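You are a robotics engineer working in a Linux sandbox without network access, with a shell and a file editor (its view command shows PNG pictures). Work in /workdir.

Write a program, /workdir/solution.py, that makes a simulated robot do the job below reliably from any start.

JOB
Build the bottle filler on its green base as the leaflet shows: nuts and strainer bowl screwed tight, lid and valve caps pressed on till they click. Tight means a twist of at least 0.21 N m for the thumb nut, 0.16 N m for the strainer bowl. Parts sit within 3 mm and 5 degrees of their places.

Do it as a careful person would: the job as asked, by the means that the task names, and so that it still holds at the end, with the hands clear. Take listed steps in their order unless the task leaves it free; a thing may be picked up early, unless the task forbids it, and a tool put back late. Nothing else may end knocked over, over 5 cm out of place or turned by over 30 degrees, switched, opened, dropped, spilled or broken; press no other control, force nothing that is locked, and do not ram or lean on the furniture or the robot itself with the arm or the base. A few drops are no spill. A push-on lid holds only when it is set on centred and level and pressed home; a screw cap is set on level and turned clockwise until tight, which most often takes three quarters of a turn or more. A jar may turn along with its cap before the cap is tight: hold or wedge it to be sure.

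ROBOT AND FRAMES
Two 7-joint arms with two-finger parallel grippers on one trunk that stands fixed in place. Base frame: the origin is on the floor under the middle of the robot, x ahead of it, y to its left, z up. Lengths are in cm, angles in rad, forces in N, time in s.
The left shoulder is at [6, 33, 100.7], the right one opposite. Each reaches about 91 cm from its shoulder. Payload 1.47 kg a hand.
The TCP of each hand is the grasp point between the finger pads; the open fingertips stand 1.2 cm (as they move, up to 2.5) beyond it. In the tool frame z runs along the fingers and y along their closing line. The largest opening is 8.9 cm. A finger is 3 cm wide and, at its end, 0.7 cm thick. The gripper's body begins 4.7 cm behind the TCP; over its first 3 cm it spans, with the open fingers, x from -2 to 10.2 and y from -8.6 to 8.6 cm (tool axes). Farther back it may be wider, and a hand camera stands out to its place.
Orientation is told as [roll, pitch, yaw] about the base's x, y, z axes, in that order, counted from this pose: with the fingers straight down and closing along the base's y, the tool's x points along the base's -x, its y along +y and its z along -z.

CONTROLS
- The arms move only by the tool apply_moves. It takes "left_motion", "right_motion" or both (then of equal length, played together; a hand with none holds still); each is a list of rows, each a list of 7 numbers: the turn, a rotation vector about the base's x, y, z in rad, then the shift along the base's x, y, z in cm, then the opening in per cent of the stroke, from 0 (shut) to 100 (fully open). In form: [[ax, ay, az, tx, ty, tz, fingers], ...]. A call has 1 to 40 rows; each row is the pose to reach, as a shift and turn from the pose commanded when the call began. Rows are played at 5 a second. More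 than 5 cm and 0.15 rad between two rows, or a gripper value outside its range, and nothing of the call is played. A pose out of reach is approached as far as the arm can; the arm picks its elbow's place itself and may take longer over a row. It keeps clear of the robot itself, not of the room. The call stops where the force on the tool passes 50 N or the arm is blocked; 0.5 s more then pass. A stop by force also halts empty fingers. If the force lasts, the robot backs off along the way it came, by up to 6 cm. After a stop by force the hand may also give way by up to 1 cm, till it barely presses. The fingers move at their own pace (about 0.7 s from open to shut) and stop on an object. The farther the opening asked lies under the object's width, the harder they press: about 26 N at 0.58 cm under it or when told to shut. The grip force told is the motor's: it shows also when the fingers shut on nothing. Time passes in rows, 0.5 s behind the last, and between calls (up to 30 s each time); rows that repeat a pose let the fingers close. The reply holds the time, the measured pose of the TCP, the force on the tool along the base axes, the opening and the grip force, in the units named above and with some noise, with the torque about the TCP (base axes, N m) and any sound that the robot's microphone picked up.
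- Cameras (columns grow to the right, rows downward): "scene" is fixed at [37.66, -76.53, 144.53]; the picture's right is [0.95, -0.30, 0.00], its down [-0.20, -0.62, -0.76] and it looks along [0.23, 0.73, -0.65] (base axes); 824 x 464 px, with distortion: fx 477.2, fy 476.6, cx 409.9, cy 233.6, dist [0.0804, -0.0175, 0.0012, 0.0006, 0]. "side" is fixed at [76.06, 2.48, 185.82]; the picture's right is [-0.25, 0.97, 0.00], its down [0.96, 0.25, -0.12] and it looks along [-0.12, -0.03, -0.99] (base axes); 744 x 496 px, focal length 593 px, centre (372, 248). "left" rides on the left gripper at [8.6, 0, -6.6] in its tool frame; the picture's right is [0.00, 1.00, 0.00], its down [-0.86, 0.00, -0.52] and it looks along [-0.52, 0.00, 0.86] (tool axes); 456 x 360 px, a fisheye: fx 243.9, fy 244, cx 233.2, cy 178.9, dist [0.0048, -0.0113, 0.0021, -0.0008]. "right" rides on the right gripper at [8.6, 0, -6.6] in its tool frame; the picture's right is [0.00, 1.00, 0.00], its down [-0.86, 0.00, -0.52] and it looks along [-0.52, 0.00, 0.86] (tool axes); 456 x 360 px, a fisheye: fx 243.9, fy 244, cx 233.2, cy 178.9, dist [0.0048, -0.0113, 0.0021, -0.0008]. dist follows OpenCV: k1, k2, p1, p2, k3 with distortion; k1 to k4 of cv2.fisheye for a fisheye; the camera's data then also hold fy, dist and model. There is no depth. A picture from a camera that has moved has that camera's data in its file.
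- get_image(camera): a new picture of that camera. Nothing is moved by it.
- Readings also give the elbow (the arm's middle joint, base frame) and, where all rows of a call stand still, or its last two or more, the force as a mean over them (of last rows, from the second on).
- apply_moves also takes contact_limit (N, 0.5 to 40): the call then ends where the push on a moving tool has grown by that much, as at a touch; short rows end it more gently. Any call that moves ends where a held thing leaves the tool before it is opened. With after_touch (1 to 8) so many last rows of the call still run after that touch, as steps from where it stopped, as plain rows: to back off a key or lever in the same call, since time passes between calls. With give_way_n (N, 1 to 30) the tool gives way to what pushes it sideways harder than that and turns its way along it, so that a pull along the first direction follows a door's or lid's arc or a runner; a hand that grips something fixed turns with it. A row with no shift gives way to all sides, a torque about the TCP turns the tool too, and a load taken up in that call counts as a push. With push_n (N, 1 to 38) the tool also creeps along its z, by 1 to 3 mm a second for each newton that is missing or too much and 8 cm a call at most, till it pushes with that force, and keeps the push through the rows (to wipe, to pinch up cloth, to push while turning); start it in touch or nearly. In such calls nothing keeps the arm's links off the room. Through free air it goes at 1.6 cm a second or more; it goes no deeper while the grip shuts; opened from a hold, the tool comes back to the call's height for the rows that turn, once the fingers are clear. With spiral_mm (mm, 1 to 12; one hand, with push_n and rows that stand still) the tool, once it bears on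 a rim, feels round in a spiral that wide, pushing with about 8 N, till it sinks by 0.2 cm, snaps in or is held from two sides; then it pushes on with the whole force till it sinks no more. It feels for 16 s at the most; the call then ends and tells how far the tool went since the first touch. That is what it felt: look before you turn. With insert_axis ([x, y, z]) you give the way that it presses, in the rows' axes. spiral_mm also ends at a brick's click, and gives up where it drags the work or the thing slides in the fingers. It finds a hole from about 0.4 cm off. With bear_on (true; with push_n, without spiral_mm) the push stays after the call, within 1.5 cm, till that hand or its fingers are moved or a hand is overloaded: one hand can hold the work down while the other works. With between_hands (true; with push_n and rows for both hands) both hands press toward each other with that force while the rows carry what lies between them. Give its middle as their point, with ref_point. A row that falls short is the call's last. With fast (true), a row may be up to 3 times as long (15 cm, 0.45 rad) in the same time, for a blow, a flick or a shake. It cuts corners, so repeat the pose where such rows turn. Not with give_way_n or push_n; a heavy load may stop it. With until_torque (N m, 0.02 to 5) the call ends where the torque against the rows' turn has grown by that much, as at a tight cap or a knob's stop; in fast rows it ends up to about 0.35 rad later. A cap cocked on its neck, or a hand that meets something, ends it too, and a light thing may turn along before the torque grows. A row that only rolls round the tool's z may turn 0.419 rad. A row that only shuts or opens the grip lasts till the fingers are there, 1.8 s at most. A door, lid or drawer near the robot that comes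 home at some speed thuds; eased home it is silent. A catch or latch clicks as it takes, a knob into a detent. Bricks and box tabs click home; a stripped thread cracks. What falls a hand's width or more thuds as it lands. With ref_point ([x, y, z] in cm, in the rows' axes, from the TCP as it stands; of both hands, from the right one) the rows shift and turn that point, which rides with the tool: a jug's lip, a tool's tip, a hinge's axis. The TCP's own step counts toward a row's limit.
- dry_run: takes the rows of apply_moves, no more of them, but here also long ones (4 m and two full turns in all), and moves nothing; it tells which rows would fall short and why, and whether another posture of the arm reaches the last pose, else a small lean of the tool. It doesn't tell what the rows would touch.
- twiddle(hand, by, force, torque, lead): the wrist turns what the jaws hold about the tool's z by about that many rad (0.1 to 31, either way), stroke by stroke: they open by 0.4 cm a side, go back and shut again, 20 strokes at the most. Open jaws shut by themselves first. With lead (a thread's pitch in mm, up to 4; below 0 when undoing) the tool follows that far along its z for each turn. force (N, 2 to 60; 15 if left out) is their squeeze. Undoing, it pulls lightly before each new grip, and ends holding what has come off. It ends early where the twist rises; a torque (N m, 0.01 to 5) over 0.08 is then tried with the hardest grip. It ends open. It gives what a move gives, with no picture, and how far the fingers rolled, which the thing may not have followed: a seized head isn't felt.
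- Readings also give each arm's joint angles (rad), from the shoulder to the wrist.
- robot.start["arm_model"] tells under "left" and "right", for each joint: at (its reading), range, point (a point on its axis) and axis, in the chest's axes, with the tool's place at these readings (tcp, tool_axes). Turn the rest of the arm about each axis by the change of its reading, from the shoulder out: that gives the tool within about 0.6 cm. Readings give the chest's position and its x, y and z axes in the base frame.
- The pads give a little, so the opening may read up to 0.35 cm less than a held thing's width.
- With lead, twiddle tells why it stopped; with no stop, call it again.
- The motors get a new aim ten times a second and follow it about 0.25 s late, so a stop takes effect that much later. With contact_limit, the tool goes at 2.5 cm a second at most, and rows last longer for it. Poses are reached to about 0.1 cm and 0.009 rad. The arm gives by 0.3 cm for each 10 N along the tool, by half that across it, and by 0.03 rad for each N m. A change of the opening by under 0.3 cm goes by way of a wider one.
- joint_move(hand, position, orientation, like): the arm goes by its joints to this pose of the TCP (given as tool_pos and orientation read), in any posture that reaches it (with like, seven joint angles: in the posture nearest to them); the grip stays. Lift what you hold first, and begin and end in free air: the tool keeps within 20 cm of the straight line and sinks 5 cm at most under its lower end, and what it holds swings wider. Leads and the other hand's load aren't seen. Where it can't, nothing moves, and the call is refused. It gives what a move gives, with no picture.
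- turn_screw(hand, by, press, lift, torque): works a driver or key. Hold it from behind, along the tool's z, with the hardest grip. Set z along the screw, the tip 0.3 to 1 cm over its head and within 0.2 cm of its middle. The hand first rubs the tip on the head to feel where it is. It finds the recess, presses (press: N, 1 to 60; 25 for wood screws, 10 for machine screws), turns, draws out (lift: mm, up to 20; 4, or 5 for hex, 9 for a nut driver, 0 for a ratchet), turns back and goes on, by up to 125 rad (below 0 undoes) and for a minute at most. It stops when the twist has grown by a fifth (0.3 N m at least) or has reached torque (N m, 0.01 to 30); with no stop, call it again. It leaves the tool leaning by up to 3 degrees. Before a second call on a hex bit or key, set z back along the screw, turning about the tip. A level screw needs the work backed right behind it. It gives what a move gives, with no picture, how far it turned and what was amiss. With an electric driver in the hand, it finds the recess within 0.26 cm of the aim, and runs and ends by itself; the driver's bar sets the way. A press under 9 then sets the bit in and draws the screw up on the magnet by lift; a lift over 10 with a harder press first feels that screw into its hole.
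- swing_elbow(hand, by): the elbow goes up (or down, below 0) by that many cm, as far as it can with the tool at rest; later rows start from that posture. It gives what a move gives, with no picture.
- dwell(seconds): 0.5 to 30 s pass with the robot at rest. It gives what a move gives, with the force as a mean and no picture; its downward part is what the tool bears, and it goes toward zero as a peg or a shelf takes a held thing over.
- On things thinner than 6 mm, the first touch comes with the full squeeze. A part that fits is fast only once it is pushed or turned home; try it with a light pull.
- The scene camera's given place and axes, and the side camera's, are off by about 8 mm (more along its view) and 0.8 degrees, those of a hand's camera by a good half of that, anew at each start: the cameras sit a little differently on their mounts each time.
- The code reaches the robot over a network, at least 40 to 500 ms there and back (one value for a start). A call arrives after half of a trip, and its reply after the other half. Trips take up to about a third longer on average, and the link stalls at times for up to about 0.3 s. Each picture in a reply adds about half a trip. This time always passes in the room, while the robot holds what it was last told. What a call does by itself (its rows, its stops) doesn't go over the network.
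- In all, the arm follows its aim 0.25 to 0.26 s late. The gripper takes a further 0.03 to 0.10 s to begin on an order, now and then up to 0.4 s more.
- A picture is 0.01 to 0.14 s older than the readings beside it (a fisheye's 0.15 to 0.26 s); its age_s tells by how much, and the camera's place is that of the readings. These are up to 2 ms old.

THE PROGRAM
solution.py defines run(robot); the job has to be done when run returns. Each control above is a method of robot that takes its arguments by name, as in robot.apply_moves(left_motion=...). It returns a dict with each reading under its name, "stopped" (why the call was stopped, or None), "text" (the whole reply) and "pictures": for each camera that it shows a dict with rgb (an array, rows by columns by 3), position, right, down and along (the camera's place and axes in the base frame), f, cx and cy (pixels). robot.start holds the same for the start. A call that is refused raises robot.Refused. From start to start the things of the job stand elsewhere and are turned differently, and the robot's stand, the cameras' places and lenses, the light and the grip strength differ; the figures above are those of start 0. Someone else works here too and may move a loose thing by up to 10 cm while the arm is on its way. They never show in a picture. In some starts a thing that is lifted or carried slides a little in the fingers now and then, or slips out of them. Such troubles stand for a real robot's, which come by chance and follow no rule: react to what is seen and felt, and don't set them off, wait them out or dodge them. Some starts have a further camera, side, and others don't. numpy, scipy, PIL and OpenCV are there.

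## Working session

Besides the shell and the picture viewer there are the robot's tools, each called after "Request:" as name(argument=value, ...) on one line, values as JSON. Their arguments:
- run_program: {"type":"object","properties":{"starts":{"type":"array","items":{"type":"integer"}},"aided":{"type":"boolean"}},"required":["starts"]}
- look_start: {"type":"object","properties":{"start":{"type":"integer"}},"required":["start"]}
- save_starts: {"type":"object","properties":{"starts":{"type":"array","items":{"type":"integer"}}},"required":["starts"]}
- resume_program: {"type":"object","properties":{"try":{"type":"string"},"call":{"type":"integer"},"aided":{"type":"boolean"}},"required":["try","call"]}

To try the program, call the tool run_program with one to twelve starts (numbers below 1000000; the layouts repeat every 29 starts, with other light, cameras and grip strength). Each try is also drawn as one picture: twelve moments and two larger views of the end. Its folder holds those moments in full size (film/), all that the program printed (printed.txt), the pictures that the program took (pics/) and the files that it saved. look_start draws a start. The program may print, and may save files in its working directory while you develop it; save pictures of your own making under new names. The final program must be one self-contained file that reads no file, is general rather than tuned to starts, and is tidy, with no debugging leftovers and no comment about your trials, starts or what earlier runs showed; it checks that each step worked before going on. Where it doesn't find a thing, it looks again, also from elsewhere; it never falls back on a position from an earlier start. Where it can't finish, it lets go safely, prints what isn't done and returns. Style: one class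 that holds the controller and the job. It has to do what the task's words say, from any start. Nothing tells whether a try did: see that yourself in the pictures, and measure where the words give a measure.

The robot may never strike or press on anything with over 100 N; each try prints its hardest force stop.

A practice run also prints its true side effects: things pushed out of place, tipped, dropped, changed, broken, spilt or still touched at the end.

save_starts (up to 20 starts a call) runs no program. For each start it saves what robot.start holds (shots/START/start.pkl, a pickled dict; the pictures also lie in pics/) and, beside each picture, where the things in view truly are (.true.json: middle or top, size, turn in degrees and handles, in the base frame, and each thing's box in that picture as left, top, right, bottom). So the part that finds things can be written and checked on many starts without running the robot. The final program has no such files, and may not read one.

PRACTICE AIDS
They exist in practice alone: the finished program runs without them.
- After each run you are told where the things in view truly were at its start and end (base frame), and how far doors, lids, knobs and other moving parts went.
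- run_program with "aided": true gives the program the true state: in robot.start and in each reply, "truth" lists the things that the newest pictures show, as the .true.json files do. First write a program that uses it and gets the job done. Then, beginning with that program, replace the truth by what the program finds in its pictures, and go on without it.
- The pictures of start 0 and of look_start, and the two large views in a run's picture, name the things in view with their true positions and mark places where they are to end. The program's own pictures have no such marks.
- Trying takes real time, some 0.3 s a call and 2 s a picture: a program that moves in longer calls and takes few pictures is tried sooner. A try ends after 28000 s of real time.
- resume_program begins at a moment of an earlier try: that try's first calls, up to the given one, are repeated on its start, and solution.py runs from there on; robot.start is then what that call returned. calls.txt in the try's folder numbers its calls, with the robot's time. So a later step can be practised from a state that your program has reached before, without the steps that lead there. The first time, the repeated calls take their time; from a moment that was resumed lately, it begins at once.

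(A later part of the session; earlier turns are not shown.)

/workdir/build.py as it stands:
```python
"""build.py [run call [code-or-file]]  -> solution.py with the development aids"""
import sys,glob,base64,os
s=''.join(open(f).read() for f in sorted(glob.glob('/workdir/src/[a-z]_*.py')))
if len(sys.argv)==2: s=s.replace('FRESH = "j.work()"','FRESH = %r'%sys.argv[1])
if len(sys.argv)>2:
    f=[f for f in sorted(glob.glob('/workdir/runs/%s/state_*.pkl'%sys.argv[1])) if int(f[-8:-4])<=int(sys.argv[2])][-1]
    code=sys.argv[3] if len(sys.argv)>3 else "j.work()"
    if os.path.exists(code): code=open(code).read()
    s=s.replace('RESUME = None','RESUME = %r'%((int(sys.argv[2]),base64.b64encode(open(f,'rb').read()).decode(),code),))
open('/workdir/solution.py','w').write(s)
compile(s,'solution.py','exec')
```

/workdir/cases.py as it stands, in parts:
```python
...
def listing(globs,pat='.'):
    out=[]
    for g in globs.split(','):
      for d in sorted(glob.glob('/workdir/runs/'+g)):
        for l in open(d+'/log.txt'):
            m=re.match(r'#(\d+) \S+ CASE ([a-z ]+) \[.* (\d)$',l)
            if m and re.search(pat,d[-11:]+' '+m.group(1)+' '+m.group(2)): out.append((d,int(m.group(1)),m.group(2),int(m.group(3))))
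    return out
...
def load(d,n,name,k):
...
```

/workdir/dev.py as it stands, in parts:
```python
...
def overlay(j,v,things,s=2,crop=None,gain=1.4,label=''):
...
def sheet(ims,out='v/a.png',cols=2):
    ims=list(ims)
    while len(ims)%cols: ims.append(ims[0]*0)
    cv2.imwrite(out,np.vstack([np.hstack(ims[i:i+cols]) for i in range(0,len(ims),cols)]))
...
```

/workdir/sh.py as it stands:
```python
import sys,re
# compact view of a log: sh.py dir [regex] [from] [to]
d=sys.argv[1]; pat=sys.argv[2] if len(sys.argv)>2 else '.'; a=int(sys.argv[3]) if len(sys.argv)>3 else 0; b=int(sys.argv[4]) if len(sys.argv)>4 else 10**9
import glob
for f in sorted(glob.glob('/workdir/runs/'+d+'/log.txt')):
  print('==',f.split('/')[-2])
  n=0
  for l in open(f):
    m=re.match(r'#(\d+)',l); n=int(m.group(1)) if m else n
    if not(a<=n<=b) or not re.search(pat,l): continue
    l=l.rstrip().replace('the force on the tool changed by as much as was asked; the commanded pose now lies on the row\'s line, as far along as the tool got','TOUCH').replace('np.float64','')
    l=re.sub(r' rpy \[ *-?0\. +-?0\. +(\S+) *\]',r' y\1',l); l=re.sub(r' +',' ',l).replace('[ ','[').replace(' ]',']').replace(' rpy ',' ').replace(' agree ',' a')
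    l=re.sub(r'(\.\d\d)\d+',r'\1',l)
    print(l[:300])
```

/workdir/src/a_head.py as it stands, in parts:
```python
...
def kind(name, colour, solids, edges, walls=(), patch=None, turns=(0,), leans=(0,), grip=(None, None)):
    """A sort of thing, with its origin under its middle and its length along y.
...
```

```bash
cd /workdir && export OMP_NUM_THREADS=1 OPENBLAS_NUM_THREADS=1 && time python3 mc.py 100 120 | cut -c1-230
```

```text
FAIL RuntimeError("can't get hold of the thumb nut") 101 thumb nut step 11 [ 69.6 -29.6  75.6] lean 90 head -128 gap 0.1 cpu 6 2 r cap(0>0) [200   5   0]>[200   5   0] | r cap(0>0) [180   5   0]>[220   5   0]
FAIL RuntimeError("can't get hold of the column") 102 column step 7 [ 72.  -16.9  76.3] lean 90 head 42 gap 0.0 cpu 4 1 r cap(0>0) [220  10   0]>[240  10   0]
FAIL RuntimeError("can't get hold of the column") 111 column step 7 [ 87.2 -26.8  75.3] lean 90 head 69 gap 9.0 cpu 1 0 
FAIL RuntimeError("can't get hold of the column") 125 column step 8 [ 80.5 -17.8  75.3] lean 90 head -56 gap 0.7 cpu 1 0 
FAIL RuntimeError("can't get hold of the column") 127 column step 7 [ 83.1 -16.2  75.3] lean 90 head -74 gap 9.0 cpu 1 0 
FAIL RuntimeError("can't get hold of the column") 133 column step 8 [ 81.  -10.4  75.3] lean 90 head -93 gap 9.0 cpu 1 0 
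FAIL RuntimeError("can't get hold of the column") 139 column step 7 [ 80.4 -14.7  75.3] lean 90 head 100 gap 9.0 cpu 1 0 
FAIL RuntimeError("can't get hold of the thumb nut") 144 thumb nut step 11 [76.  -5.  74.8] lean 0 head 0 gap 0.5 cpu 1 0 
FAIL RuntimeError("can't get hold of the column") 150 column step 7 [85.7 -2.3 75.3] lean 90 head -96 gap 0.0 cpu 1 0 
FAIL RuntimeError("can't get hold of the spout") 151 spout step 16 [ 76.8 -41.3  75.1] lean 82 head 99 gap 0.1 cpu 1 0 
FAIL RuntimeError("can't get hold of the spout") 167 spout step 15 [ 75.5 -17.   75.1] lean 82 head 92 gap 0.0 cpu 1 0 
FAIL RuntimeError("can't get hold of the thumb nut") 168 thumb nut step 6 [ 83.5 -13.4  74.9] lean 180 head 14 gap 9.0 cpu 1 1 l nut(0>0) [180  20   0]>[200  20   0]
FAIL RuntimeError("can't get hold of the spout") 171 spout step 15 [ 78.6 -22.4  75.1] lean 82 head -107 gap 1.5 cpu 1 0 
FAIL RuntimeError("can't get hold of the spout") 173 spout step 15 [76.  -5.7 75.1] lean 82 head -103 gap 0.2 cpu 1 0 
FAIL RuntimeError("can't get hold of the thumb nut") 185 thumb nut step 6 [ 81.  -20.5  75.5] lean 90 head 53 gap 9.0 cpu 1 1 l nut(0>0) [160  25   0]>[130  25   0]
FAIL RuntimeError("can't get hold of the thumb nut") 189 thumb nut step 6 [84.  13.8 74.8] lean 180 head 172 gap 0.1 cpu 0 0 
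FAIL RuntimeError("can't get hold of the thumb nut") 190 thumb nut step 10 [ 76.3 -20.2  75.5] lean 90 head -33 gap 0.1 cpu 1 0 
FAIL RuntimeError("can't get hold of the spout") 192 spout step 16 [ 82.4 -11.8  75.1] lean 82 head 113 gap 9.0 cpu 0 0 
OK 196 thumb nut step 11 [ 59.  -24.9  74.8] lean 180 head -25 gap 2.3 cpu 4 5 r owl(0>0) [160   0   0]>[160   0   0] | r ner(0>0) [180   5   0]>[180   5   0] | r nut(180>90) [275  64   0]>[ 90 -26   0] | r nut(90>0) [107  59  19]
FAIL RuntimeError("can't get hold of the bottle") 207 bottle step 3 [78.8 24.5 75.5] lean 90 head -24 gap 0.0 cpu 1 0 
FAIL RuntimeError("can't get hold of the lid") 209 lid step 14 [ 68.4 -33.6  76.8] lean 90 head 160 gap 0.1 cpu 6 2 r cap(0>0) [120  10   0]>[150  10   0] | r cap(0>0) [180  10   0]>[180  10   0]
FAIL RuntimeError("can't get hold of the spout") 217 spout step 17 [ 80.  -32.4  75.1] lean 82 head -138 gap 1.4 cpu 0 0 
ok 99 of 120 moves [16 36 28 37  2  1] cpu [1.44 3.58 6.8 ]
real	1m44.121s
user	3m22.912s
sys	0m0.329s
```

```bash
sleep 60; cat /tmp/bash_jobs.1000/1b515c2f38a0/stdout /tmp/bash_jobs.1000/1b515c2f38a0/stderr; wc -l /tmp/cases.txt; cd /workdir; grep -c CASE runs/03[23]*/log.txt
```

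```text
39 /tmp/cases.txt
runs/032_start61/log.txt:2
runs/032_start62/log.txt:1
runs/033_start63/log.txt:7
runs/033_start64/log.txt:54
runs/033_start65/log.txt:22
runs/033_start66/log.txt:1
```

```bash
sleep 100; cat /tmp/bash_jobs.1000/1b515c2f38a0/stdout /tmp/bash_jobs.1000/1b515c2f38a0/stderr; cut -c1-150 /tmp/cases.txt | head -40
```

```text
ok!   032_start61 110 bottle nest W10.1 w0.82 a0.75 n894 s1.01 [66.2 30.9 75.4] head 0 lean 0 |  6s
ok    032_start61 165 bottle W7.3 w0.85 a0.85 n471 s0.94 [56.6 22.5 78.2] head 79 lean 1 |  4s
ok    032_start62 86 drip pan W4.6 w0.68 a0.61 n680 s0.86 [57.9 36.4 74.9] head 0 lean 0 |  4s
ok!   033_start63 140 bottle W11.2 w0.97 a0.90 n611 s0.94 [60.6  8.2 75.5] head -116 lean 90 |  6s
ok    033_start63 222 bottle W8.8 w0.93 a0.86 n524 s0.77 [61.  15.2 75.5] head 141 lean 90 |  7s
ok!   033_start63 246 bottle W9.6 w0.91 a0.84 n578 s0.97 [61.  15.2 75.5] head 143 lean 90 |  6s
MISS  033_start63 418 column W-0.0 w0.46 a0.39 n56 s0.27 [89.8 20.1 75.3] head 35 lean 90 | {(62.0, 3.2, 82.5): 0} 13s
ok    033_start63 442 column W6.1 w0.92 a0.85 n467 s0.32 [62.   3.2 82.5] head 0 lean 0 |  10s
ok    033_start63 462 column W1.6 w0.68 a0.61 n475 s0.32 [59.4 13.2 75.3] head 108 lean 90 |  9s
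ok    033_start63 482 column W6.3 w0.95 a0.88 n330 s0.62 [59.3 13.3 75.3] head 108 lean 90 |  6s
MISS  033_start64 87 drip pan W-10.0 w-0.34 a0.48 n183 s0.11 [56.  35.3 74.6] head 39 lean 172 | {(56.1, 35.9, 74.9): 0} 6s
MISS  033_start64 246 thumb nut W-0.0 w0.13 a0.34 n32 s0.66 [93.5 -6.6 76.2] head 72 lean 160 | {(64.3, 25.1, 74.8): 180} 15s
WRONG 033_start64 272 strainer W1.8 w0.88 a0.92 n143 s0.11 [83.  -4.8 76.5] head 152 lean 129 | {(56.7, -33.1, 75.9): 0} 4s
WRONG 033_start64 348 thumb nut W1.0 w0.69 a0.69 n125 s0.68 [75.1 -7.2 76.4] head -145 lean 73 | {(64.2, 19.6, 74.8): 180} 16s
MISS  033_start64 419 thumb nut W-0.0 w-1.81 a0.26 n80 s0.45 [65.1 37.7 82.9] head -94 lean 90 | {(78.4, 3.2, 74.8): 180} 18s
MISS  033_start64 470 strainer W-0.3 w0.59 a0.52 n285 s0.29 [ 56.9 -33.1  75.9] head 137 lean 180 | {(56.7, -33.1, 75.9): 0} 9s
MISS  033_start64 514 thumb nut W0.3 w0.59 a0.52 n175 s0.53 [84.2  1.2 75.5] head 53 lean 90 | {(53.1, 46.1, 75.6): 90} 18s
MISS  033_start64 531 thumb nut W-0.0 w0.14 a0.78 n36 s0.50 [43.4 61.  86.5] head -119 lean 171 | {(53.1, 46.1, 75.6): 90} 7s
MISS  033_start64 581 strainer None None | {(56.7, -33.1, 75.9): 0} 3s
MISS  033_start64 606 strainer None None | {(56.7, -33.1, 75.9): 0} 3s
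MISS  033_start64 631 strainer W-0.9 w0.48 a0.48 n111 s0.12 [ 78.9 -53.5  76.6] head 1 lean 115 | {(56.7, -33.1, 75.9): 0} 5s
MISS  033_start64 656 strainer W-0.0 w0.29 a0.29 n66 s0.61 [ 85.7 -37.2  76.4] head 67 lean 95 | {(56.7, -33.1, 75.9): 0} 15s
MISS  033_start64 681 strainer W-0.0 w0.00 a0.00 n0 s0.16 [ 88.7 -37.6  76.4] head -49 lean 80 | {(56.7, -33.1, 75.9): 0} 4s
MISS  033_start64 736 column W-0.0 w-0.86 a0.38 n80 s0.50 [74.9 26.5 73.8] head 142 lean 69 | {(72.0, -22.8, 80.3): 81} 10s
MISS  033_start64 752 column W-0.0 w-0.48 a0.72 n76 s0.42 [54.2 -0.9 73.9] head 128 lean 117 | {(72.0, -22.8, 80.3): 81} 4s
MISS  033_start64 835 manifold W-1.5 w0.11 a0.30 n89 s0.29 [56.5 45.9 75.9] head 124 lean 180 | {(59.7, 1.0, 75.9): 0} 9s
MISS  033_start64 885 strainer None None | {(56.7, -33.1, 75.9): 0} 2s
MISS  033_start64 910 strainer None None | {(56.7, -33.1, 75.9): 0} 2s
MISS  033_start64 935 strainer None None | {(56.7, -33.1, 75.9): 0} 3s
MISS  033_start64 960 strainer None None | {(56.7, -33.1, 75.9): 0} 3s
MISS  033_start64 985 strainer W-0.0 w-0.35 a0.00 n0 s0.11 [ 75.8 -28.2  75.8] head -144 lean 112 | {(56.7, -33.1, 75.9): 0} 3s
MISS  033_start64 1010 strainer W-0.0 w0.07 a0.35 n20 s0.14 [ 76.2 -32.2  76. ] head -74 lean 80 | {(56.7, -33.1, 75.9): 0} 4s
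MISS  033_start64 1035 strainer W-0.0 w0.39 a0.55 n71 s0.58 [77.9 -3.9 75.8] head 69 lean 106 | {(56.7, -33.1, 75.9): 0} 11s
MISS  033_start64 1060 strainer None None | {(56.7, -33.1, 75.9): 0} 3s
MISS  033_start64 1085 strainer W-1.3 w0.53 a0.53 n227 s0.18 [ 73.1 -54.2  77. ] head -69 lean 43 | {(56.7, -33.1, 75.9): 0} 5s
MISS  033_start64 1110 strainer None None | {(56.7, -33.1, 75.9): 0} 3s
MISS  033_start64 1135 strainer None None | {(56.7, -33.1, 75.9): 0} 3s
none  033_start64 1161 strainer None None | {} 3s
MISS  033_start64 1187 strainer W0.3 w0.58 a0.51 n144 s0.64 [ 76.5 -49.2  76.2] head 4 lean 90 | {(56.7, -33.1, 75.9): 0} 15s
MISS  033_start64 1212 stra
```

```bash
cd /workdir; kill -- -$(cat /tmp/bash_jobs.1000/1b515c2f38a0/pid); export OMP_NUM_THREADS=1 OPENBLAS_NUM_THREADS=1; sed -n 40,70p dev.py; python3 sh.py 033_start64 'strainer|drip pan' 60 610 | cut -c1-200 | head -40; cat > /tmp/v1.py <<'EOF'
import sys; sys.path.insert(0,'/workdir')
from cases import *
ims=[]
for c in listing(sys.argv[1],sys.argv[2]):
    j,thing,views,tr=load(*c)
    for v in views:
        im=overlay(j,v,[],s=1,label=str(c[1])); im2=im.copy(); im[cv2.morphologyEx(v.colours[thing.kind.colour].astype(np.uint8),cv2.MORPH_GRADIENT,np.ones((2,2)))>0]=(0,255,0); ims.append(im)
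sheet(ims,cols=4)
EOF
python3 /tmp/v1.py 033_start64 ' (87|470|581) '
```

```text
    if hasattr(j,'mount_error'): j.mount={h:MOUNT0@j.mount_error[h] for h in HANDS}; j.snapped=False
    return j
def picfile(d,call):
    calls=[int(l.split()[0]) for l in open(d+'/calls.txt') if 'get_image' in l]
    fs=[f for f in sorted(glob.glob(d+'/pics/*.png')) if '/000_' not in f]
    return fs[calls.index(call)-(len(calls)-len(fs))]
def P(j,d,call,opening=8.9):
    import os
    f=picfile(d,call)
    if not os.path.exists(d+'/views.pkl'): return F(j,f,opening)
    p,o,w=stream(d+'/views.pkl')[call]
    return j.make_view('left' if 'left' in f else 'right',geo.load(f),tool_frame(p,*np.degrees(o)[::-1]),w)
== 033_start64
#62 123s gripped 5.61 19.80 drip pan [56.35 28.52 73.98] y0.8 {T[0.05 0.08 0.02] y1 t0} [[56.32 28.53 73.96] [-0.6 -0.2 0.9] a0.74 n 151]
#65 129s DROPPED drip pan [58.71 30.27 81.43] [-0.1 0.5 0.9] {T[-2.31 -1.67 -7.43] y1 t0} 0.22 [57.44 32.88 81.46] [-0.1 -0. 0.8]
The drip pan slipped out of the fingers.
#65 129s slipped drip pan [58.71 30.27 81.43] [-0.1 0.5 0.9] {T[-2.31 -1.67 -7.43] y1 t0}
#87 169s CASE drip pan [56.35 28.52 73.98] y0.8 {T[-0.25 7.38 0.02] y0 t0} 4
#87 169s confirm drip pan [69.49 -2.47 74.98] y0. [[68.7 -0.73 74.98] y0.5 a0.83 n 191] 0.00
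#87 169s anyhow drip pan 8 [[56.11 35.84 73.98] y-179.5 a0.64 n 680] 6.00
The fall 87 drip pan [59. 30. 82.] [56. 36. 75.] lean 0
#87 169s found drip pan [56.11 35.84 73.98] y-179.5 {T[-0.01 0.06 0.02] y0 t0}
#87 169s plan left drip pan [56.11 35.84 73.98] y-179.5 {T[-0.01 0.06 0.02] y0 t0} [56.11 35.73 77.22] ytr [270.5 10. -0.] [69.49 -2.36 78.22] ytr [90. 10. 0.] 11.00
#90 180s confirm drip pan [56.11 35.84 73.98] y-179.5 {T[-0.01 0.06 0.02] y0 t0} [[56.09 35.94 73.98] y-179.6 a0.85 n 170] 0.98
#90 180s pick left drip pan [56.09 35.94 73.98] y-179.6 {T[0.01 -0.04 0.02] y0 t0}
#95 188s gripped 5.63 19.30 drip pan [56.09 35.94 73.98] y-179.6 {T[0.01 -0.04 0.02] y0 t0} [[56.06 35.94 74.] [-0.3 -0.3 -179.6] a0.87 n 152]
#97 190s held drip pan [56.14 35.93 75.49] [-0.1 -0.3 -179.6] {T[-0.04 -0.02 0.01] y0 t0} 5.63 [-0. -0. 0. 0. 0. -0.] 0.99
#102 203s held drip pan [69.65 -0.05 78.15] [-0.1 -0.1 0.] {T[-0.05 -0.05 -0.05] y180 t0} 5.63 [0. -0. 0. 0.01 0.03 0.04] 0.89
#105 207s held drip pan [69.45 -2.39 76.37] [-0.1 -0.1 0.] {T[-0.05 -0.01 0.03] y180 t0} 5.63 [0. -0. 0. 0.01 0.02 0.02] 0.81
#107 212s down drip pan [69.6 -2.48 75.] [-0.1 -0.1 0.] {T[-0.2 0.08 1.4] y180 t0} [-0.06 -0.11 0.01 0.11 -0.01 0.02] [-0.7, 0.5, 0.6]
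#108 212s held drip pan [69.6 -2.48 75.] [-0.1 -0.1 0.] {T[0. -0.02 0.] y180 t0} 5.63 [0. -0. 0. 0.01 0.02 0.02] 0.83
#112 217s placed drip pan [69.54 -2.48 74.98] y0. {T[0.06 -0.02 0.02] y180 t0} [[69.52 -2.5 74.98] y0.1 a0.99 n 170] [[69.53 -2.5 75.] [0.2 -0.1 0.1] a0.99 n 170] [69.49 -2.47 74.98] y0.
#254 491s confirm strainer [56.77 -33.1 73.98] y0. {T[-0.07 -0. 0.02] y6 t0} [[56.37 -33.92 73.98] y0. a0.56 n 137] 0.00
#254 491s missed strainer [56.77 -33.1 73.98] y0. {T[-0.07 -0. 0.02] y6 t0} 0.00
#272 527s CASE strainer [56.77 -33.1 73.98] y0. {T[-0.07 -0. 0.02] y6 t0} 4
#272 527s anyhow strainer 13 [[56.77 -33.1 73.98] y0. a0.75 n 707] 7.35
#272 527s found strainer [56.77 -33.1 73.98] y0. {T[-0.07 -0. 0.02] y6 t0}
#453 864s confirm strainer [56.77 -33.1 73.98] y0. {T[-0.07 -0. 0.02] y6 t0} [[56.45 -33.04 73.98] y0. a0.19 n 174] 0.00
#453 864s missed strainer [56.77 -33.1 73.98] y0. {T[-0.07 -0. 0.02] y6 t0} 0.00
#470 897s CASE strainer [56.77 -33.1 73.98] y0. {T[-0.07 -0. 0.02] y6 t0} 4
#470 897s anyhow strainer 22 [[56.78 -33.08 73.98] y0. a0.77 n 707] 7.95
#470 897s found strainer [56.78 -33.08 73.98] y0. {T[-0.08 -0.02 0.02] y6 t0}
#564 1091s confirm strainer [56.78 -33.08 73.98] y0. {T[-0.08 -0.02 0.02] y6 t0} [[56.71 -33.11 73.98] y0. a0.34 n 175] 0.00
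#564 1091s missed strainer [56.78 -33.08 73.98] y0. {T[-0.08 -0.02 0.02] y6 t0} 0.00
#581 1123s CASE strainer [56.78 -33.08 73.98] y0. {T[-0.08 -0.02 0.02] y6 t0} 4
#581 1123s anyhow strainer 13 [[56.76 -33.09 73.98] y0. a0.74 n 707] 7.20
#581 1123s found strainer [56.76 -33.09 73.98] y0. {T[-0.06 -0.01 0.02] y6 t0}
#589 1147s confirm strainer [56.76 -33.09 73.98] y0. {T[-0.06 -0.01 0.02] y6 t0} [[56.71 -33.58 73.98] y0. a0.32 n 175] 0.00
#589 1147s missed strainer [56.76 -33.09 73.98] y0. {T[-0.06 -0.01 0.02] y6 t0} 0.00
#606 1180s CASE strainer [56.76 -33.09 73.98] y0. {T[-0.06 -0.01 0.02] y6 t0} 4
#606 1180s anyhow strainer 22 [[56.78 -33.09 73.98] y0. a0.75 n 707] 7.30
#606 1180s found strainer [56.78 -33.09 73.98] y0. {T[-0.08 -0.01 0.02] y6 t0}
```

View /workdir/v/a.png

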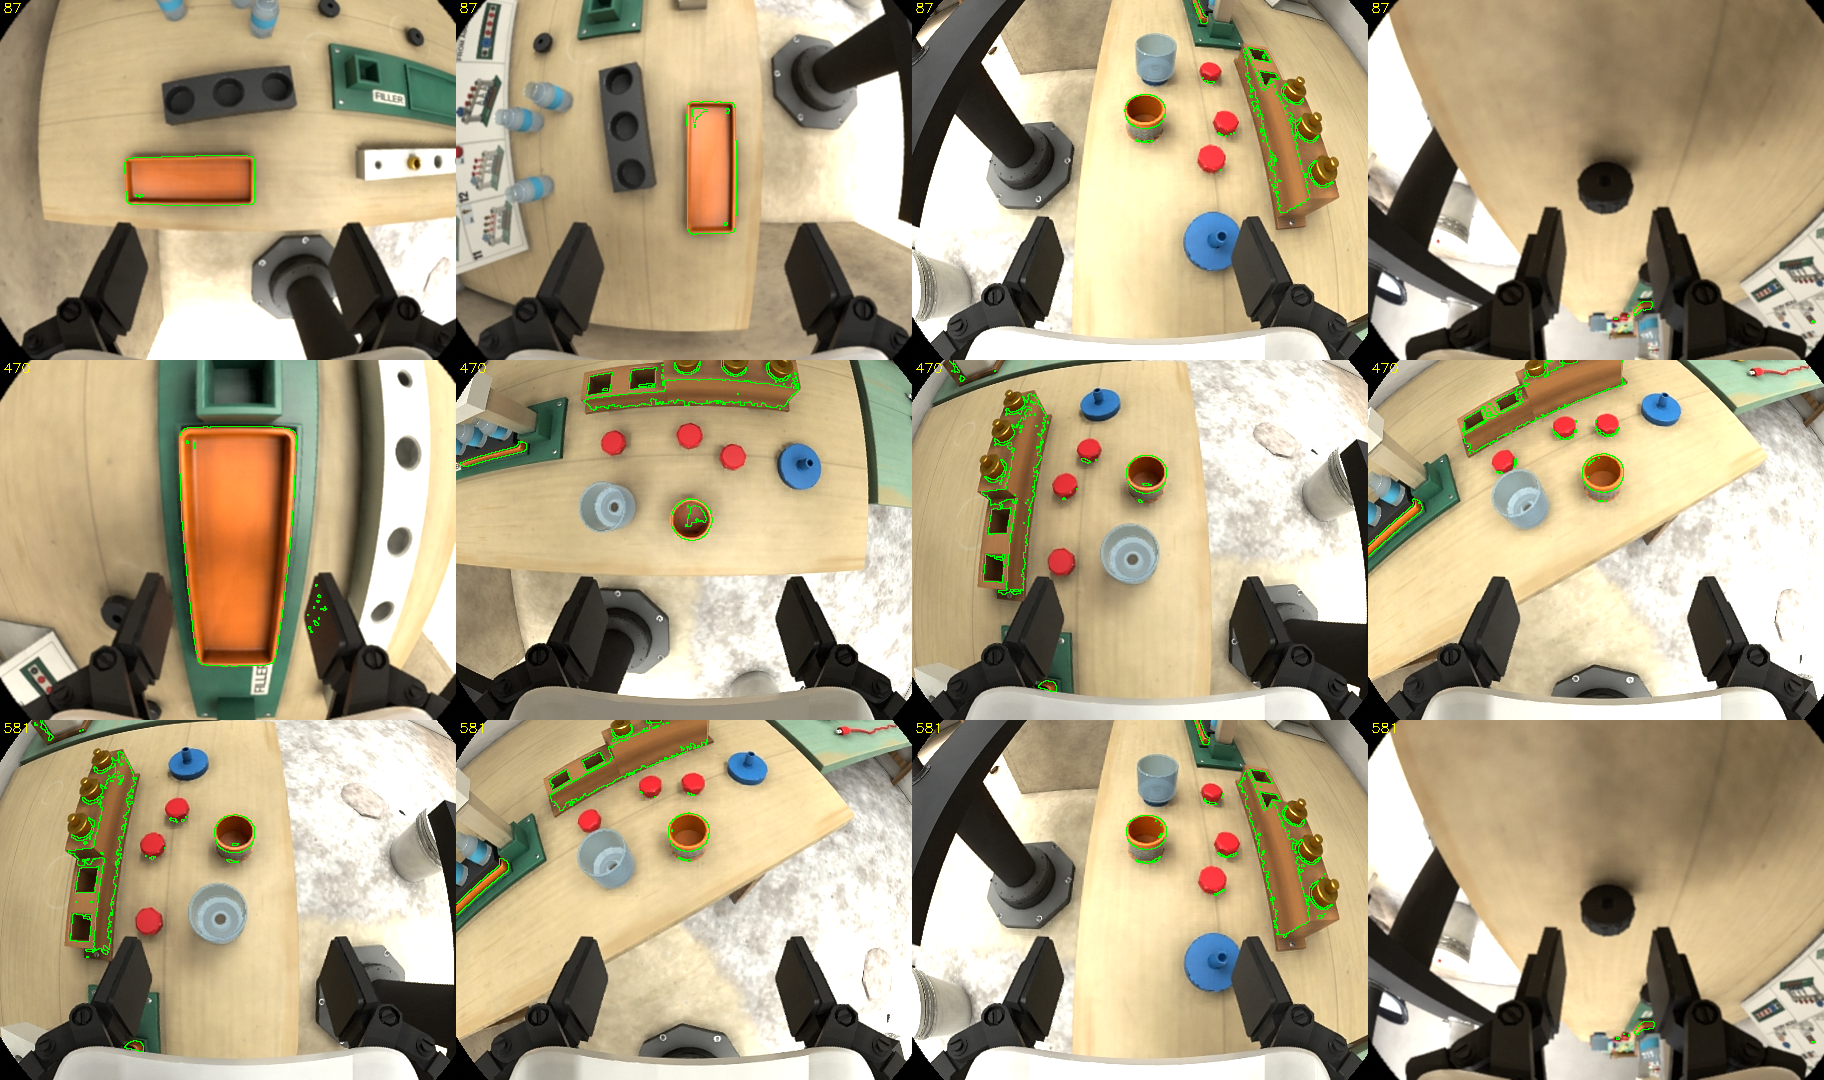

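```bash
cd /workdir; ls runs/033_start64/pics | head -30 | tr '\n' ' '; python3 - <<'EOF'
s=open('dev.py').read()
s=s.replace("fs=[f for f in sorted(glob.glob(d+'/pics/*.png')) if '/000_' not in f]","fs=[f for f in sorted(glob.glob(d+'/pics/*.png'),key=lambda f:int(f.split('/')[-1].split('_')[0])) if '/000_' not in f]")
open('dev.py','w').write(s)
EOF
export OMP_NUM_THREADS=1 OPENBLAS_NUM_THREADS=1; timeout 200 python3 mock.py '033_start6[35]' | cut -c1-170 | tail -30; python3 build.py
```

```text
000_left.json 000_left.png 000_right.json 000_right.png 000_scene.json 000_scene.png 000_side.json 000_side.png 006_left.json 006_left.png 010_left.json 010_left.png 014_left.json 014_left.png 017_left.json 017_left.png 025_right.json 025_right.png 028_right.json 028_right.png 032_right.json 032_right.png 036_right.json 036_right.png 040_right.json 040_right.png 044_right.json 044_right.png 048_right.json 048_right.png   File "<string>", line 1262, in look_for
  File "<string>", line 1241, in look_near
  File "<string>", line 1926, in _lr
  File "<string>", line 1151, in look_round
  File "<string>", line 1141, in look_at
  File "<string>", line 1141, in <genexpr>
AttributeError: 'types.SimpleNamespace' object has no attribute 'told'


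START /033_start65
   0 left drip pan [55. 32.] take [91. 15.] put [90. 15.] cost 10.1 -> [69. -2. 75.] cpu 0.9 len 55 high 13 gap 7.5 (55 39 8 t15 y91) (69 5 8 t15 y90)
  29 left bottle nest [68. 28.] take [272.  35.] put [90. 35.] cost 17.1 The bottle nest slipped out of the fingers.
Traceback (most recent call last):
  File "/workdir/mock.py", line 62, in go
    try: j.upto(21)
         ~~~~~~^^^^
  File "<string>", line 1880, in _upto
  File "<string>", line 1727, in add
  File "<string>", line 1657, in install
  File "<string>", line 1277, in find_missed
  File "<string>", line 1921, in _lf
  File "<string>", line 1262, in look_for
  File "<string>", line 1241, in look_near
  File "<string>", line 1926, in _lr
  File "<string>", line 1151, in look_round
  File "<string>", line 1141, in look_at
  File "<string>", line 1141, in <genexpr>
AttributeError: 'types.SimpleNamespace' object has no attribute 'told'
```

```bash
cd /workdir; export OMP_NUM_THREADS=1 OPENBLAS_NUM_THREADS=1; timeout 200 python3 mock.py '031_start5[56]' | cut -c1-120 | tail -8
```

```text
 464 right lid [ 64. -45.] take [210.  25.] put [210.  25.] cost 10.3 -> [69.  9. 96.] cpu 1.9 len 92 high 44 gap 2.9 (6
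 499 right spout [ 73. -33.] take [260.  25.] put [260.  25.] cost 12.5 -> [69.  3. 85.] cpu 2.6 len 65 high 40 gap 2.6 
 537 right spout [ 73. -37.] take [250.  15.] put [240.  15.] cost 9.5 -> [69. -2. 85.] cpu 1.8 len 65 high 40 gap 2.8 (
 576 right spout [ 73. -42.] take [210.  10.] put [250.  10.] cost 9.3 -> [69. -8. 85.] cpu 1.2 len 64 high 40 gap 2.8 (
 614 right valve cap [ 62. -31.] take [260.  20.] put [260.  20.] cost 12.2 -> [69.  3. 92.] cpu 3.9 len 68 high 23 gap 
 646 right valve cap [ 59. -38.] take [240.  10.] put [240.  10.] cost 9.4 -> [69. -2. 92.] cpu 3.4 len 68 high 24 gap 3
 678 right valve cap [ 67. -25.] take [190.  10.] put [260.  10.] cost 9.1 -> [69. -8. 92.] cpu 2.4 len 50 high 32 gap 2
```

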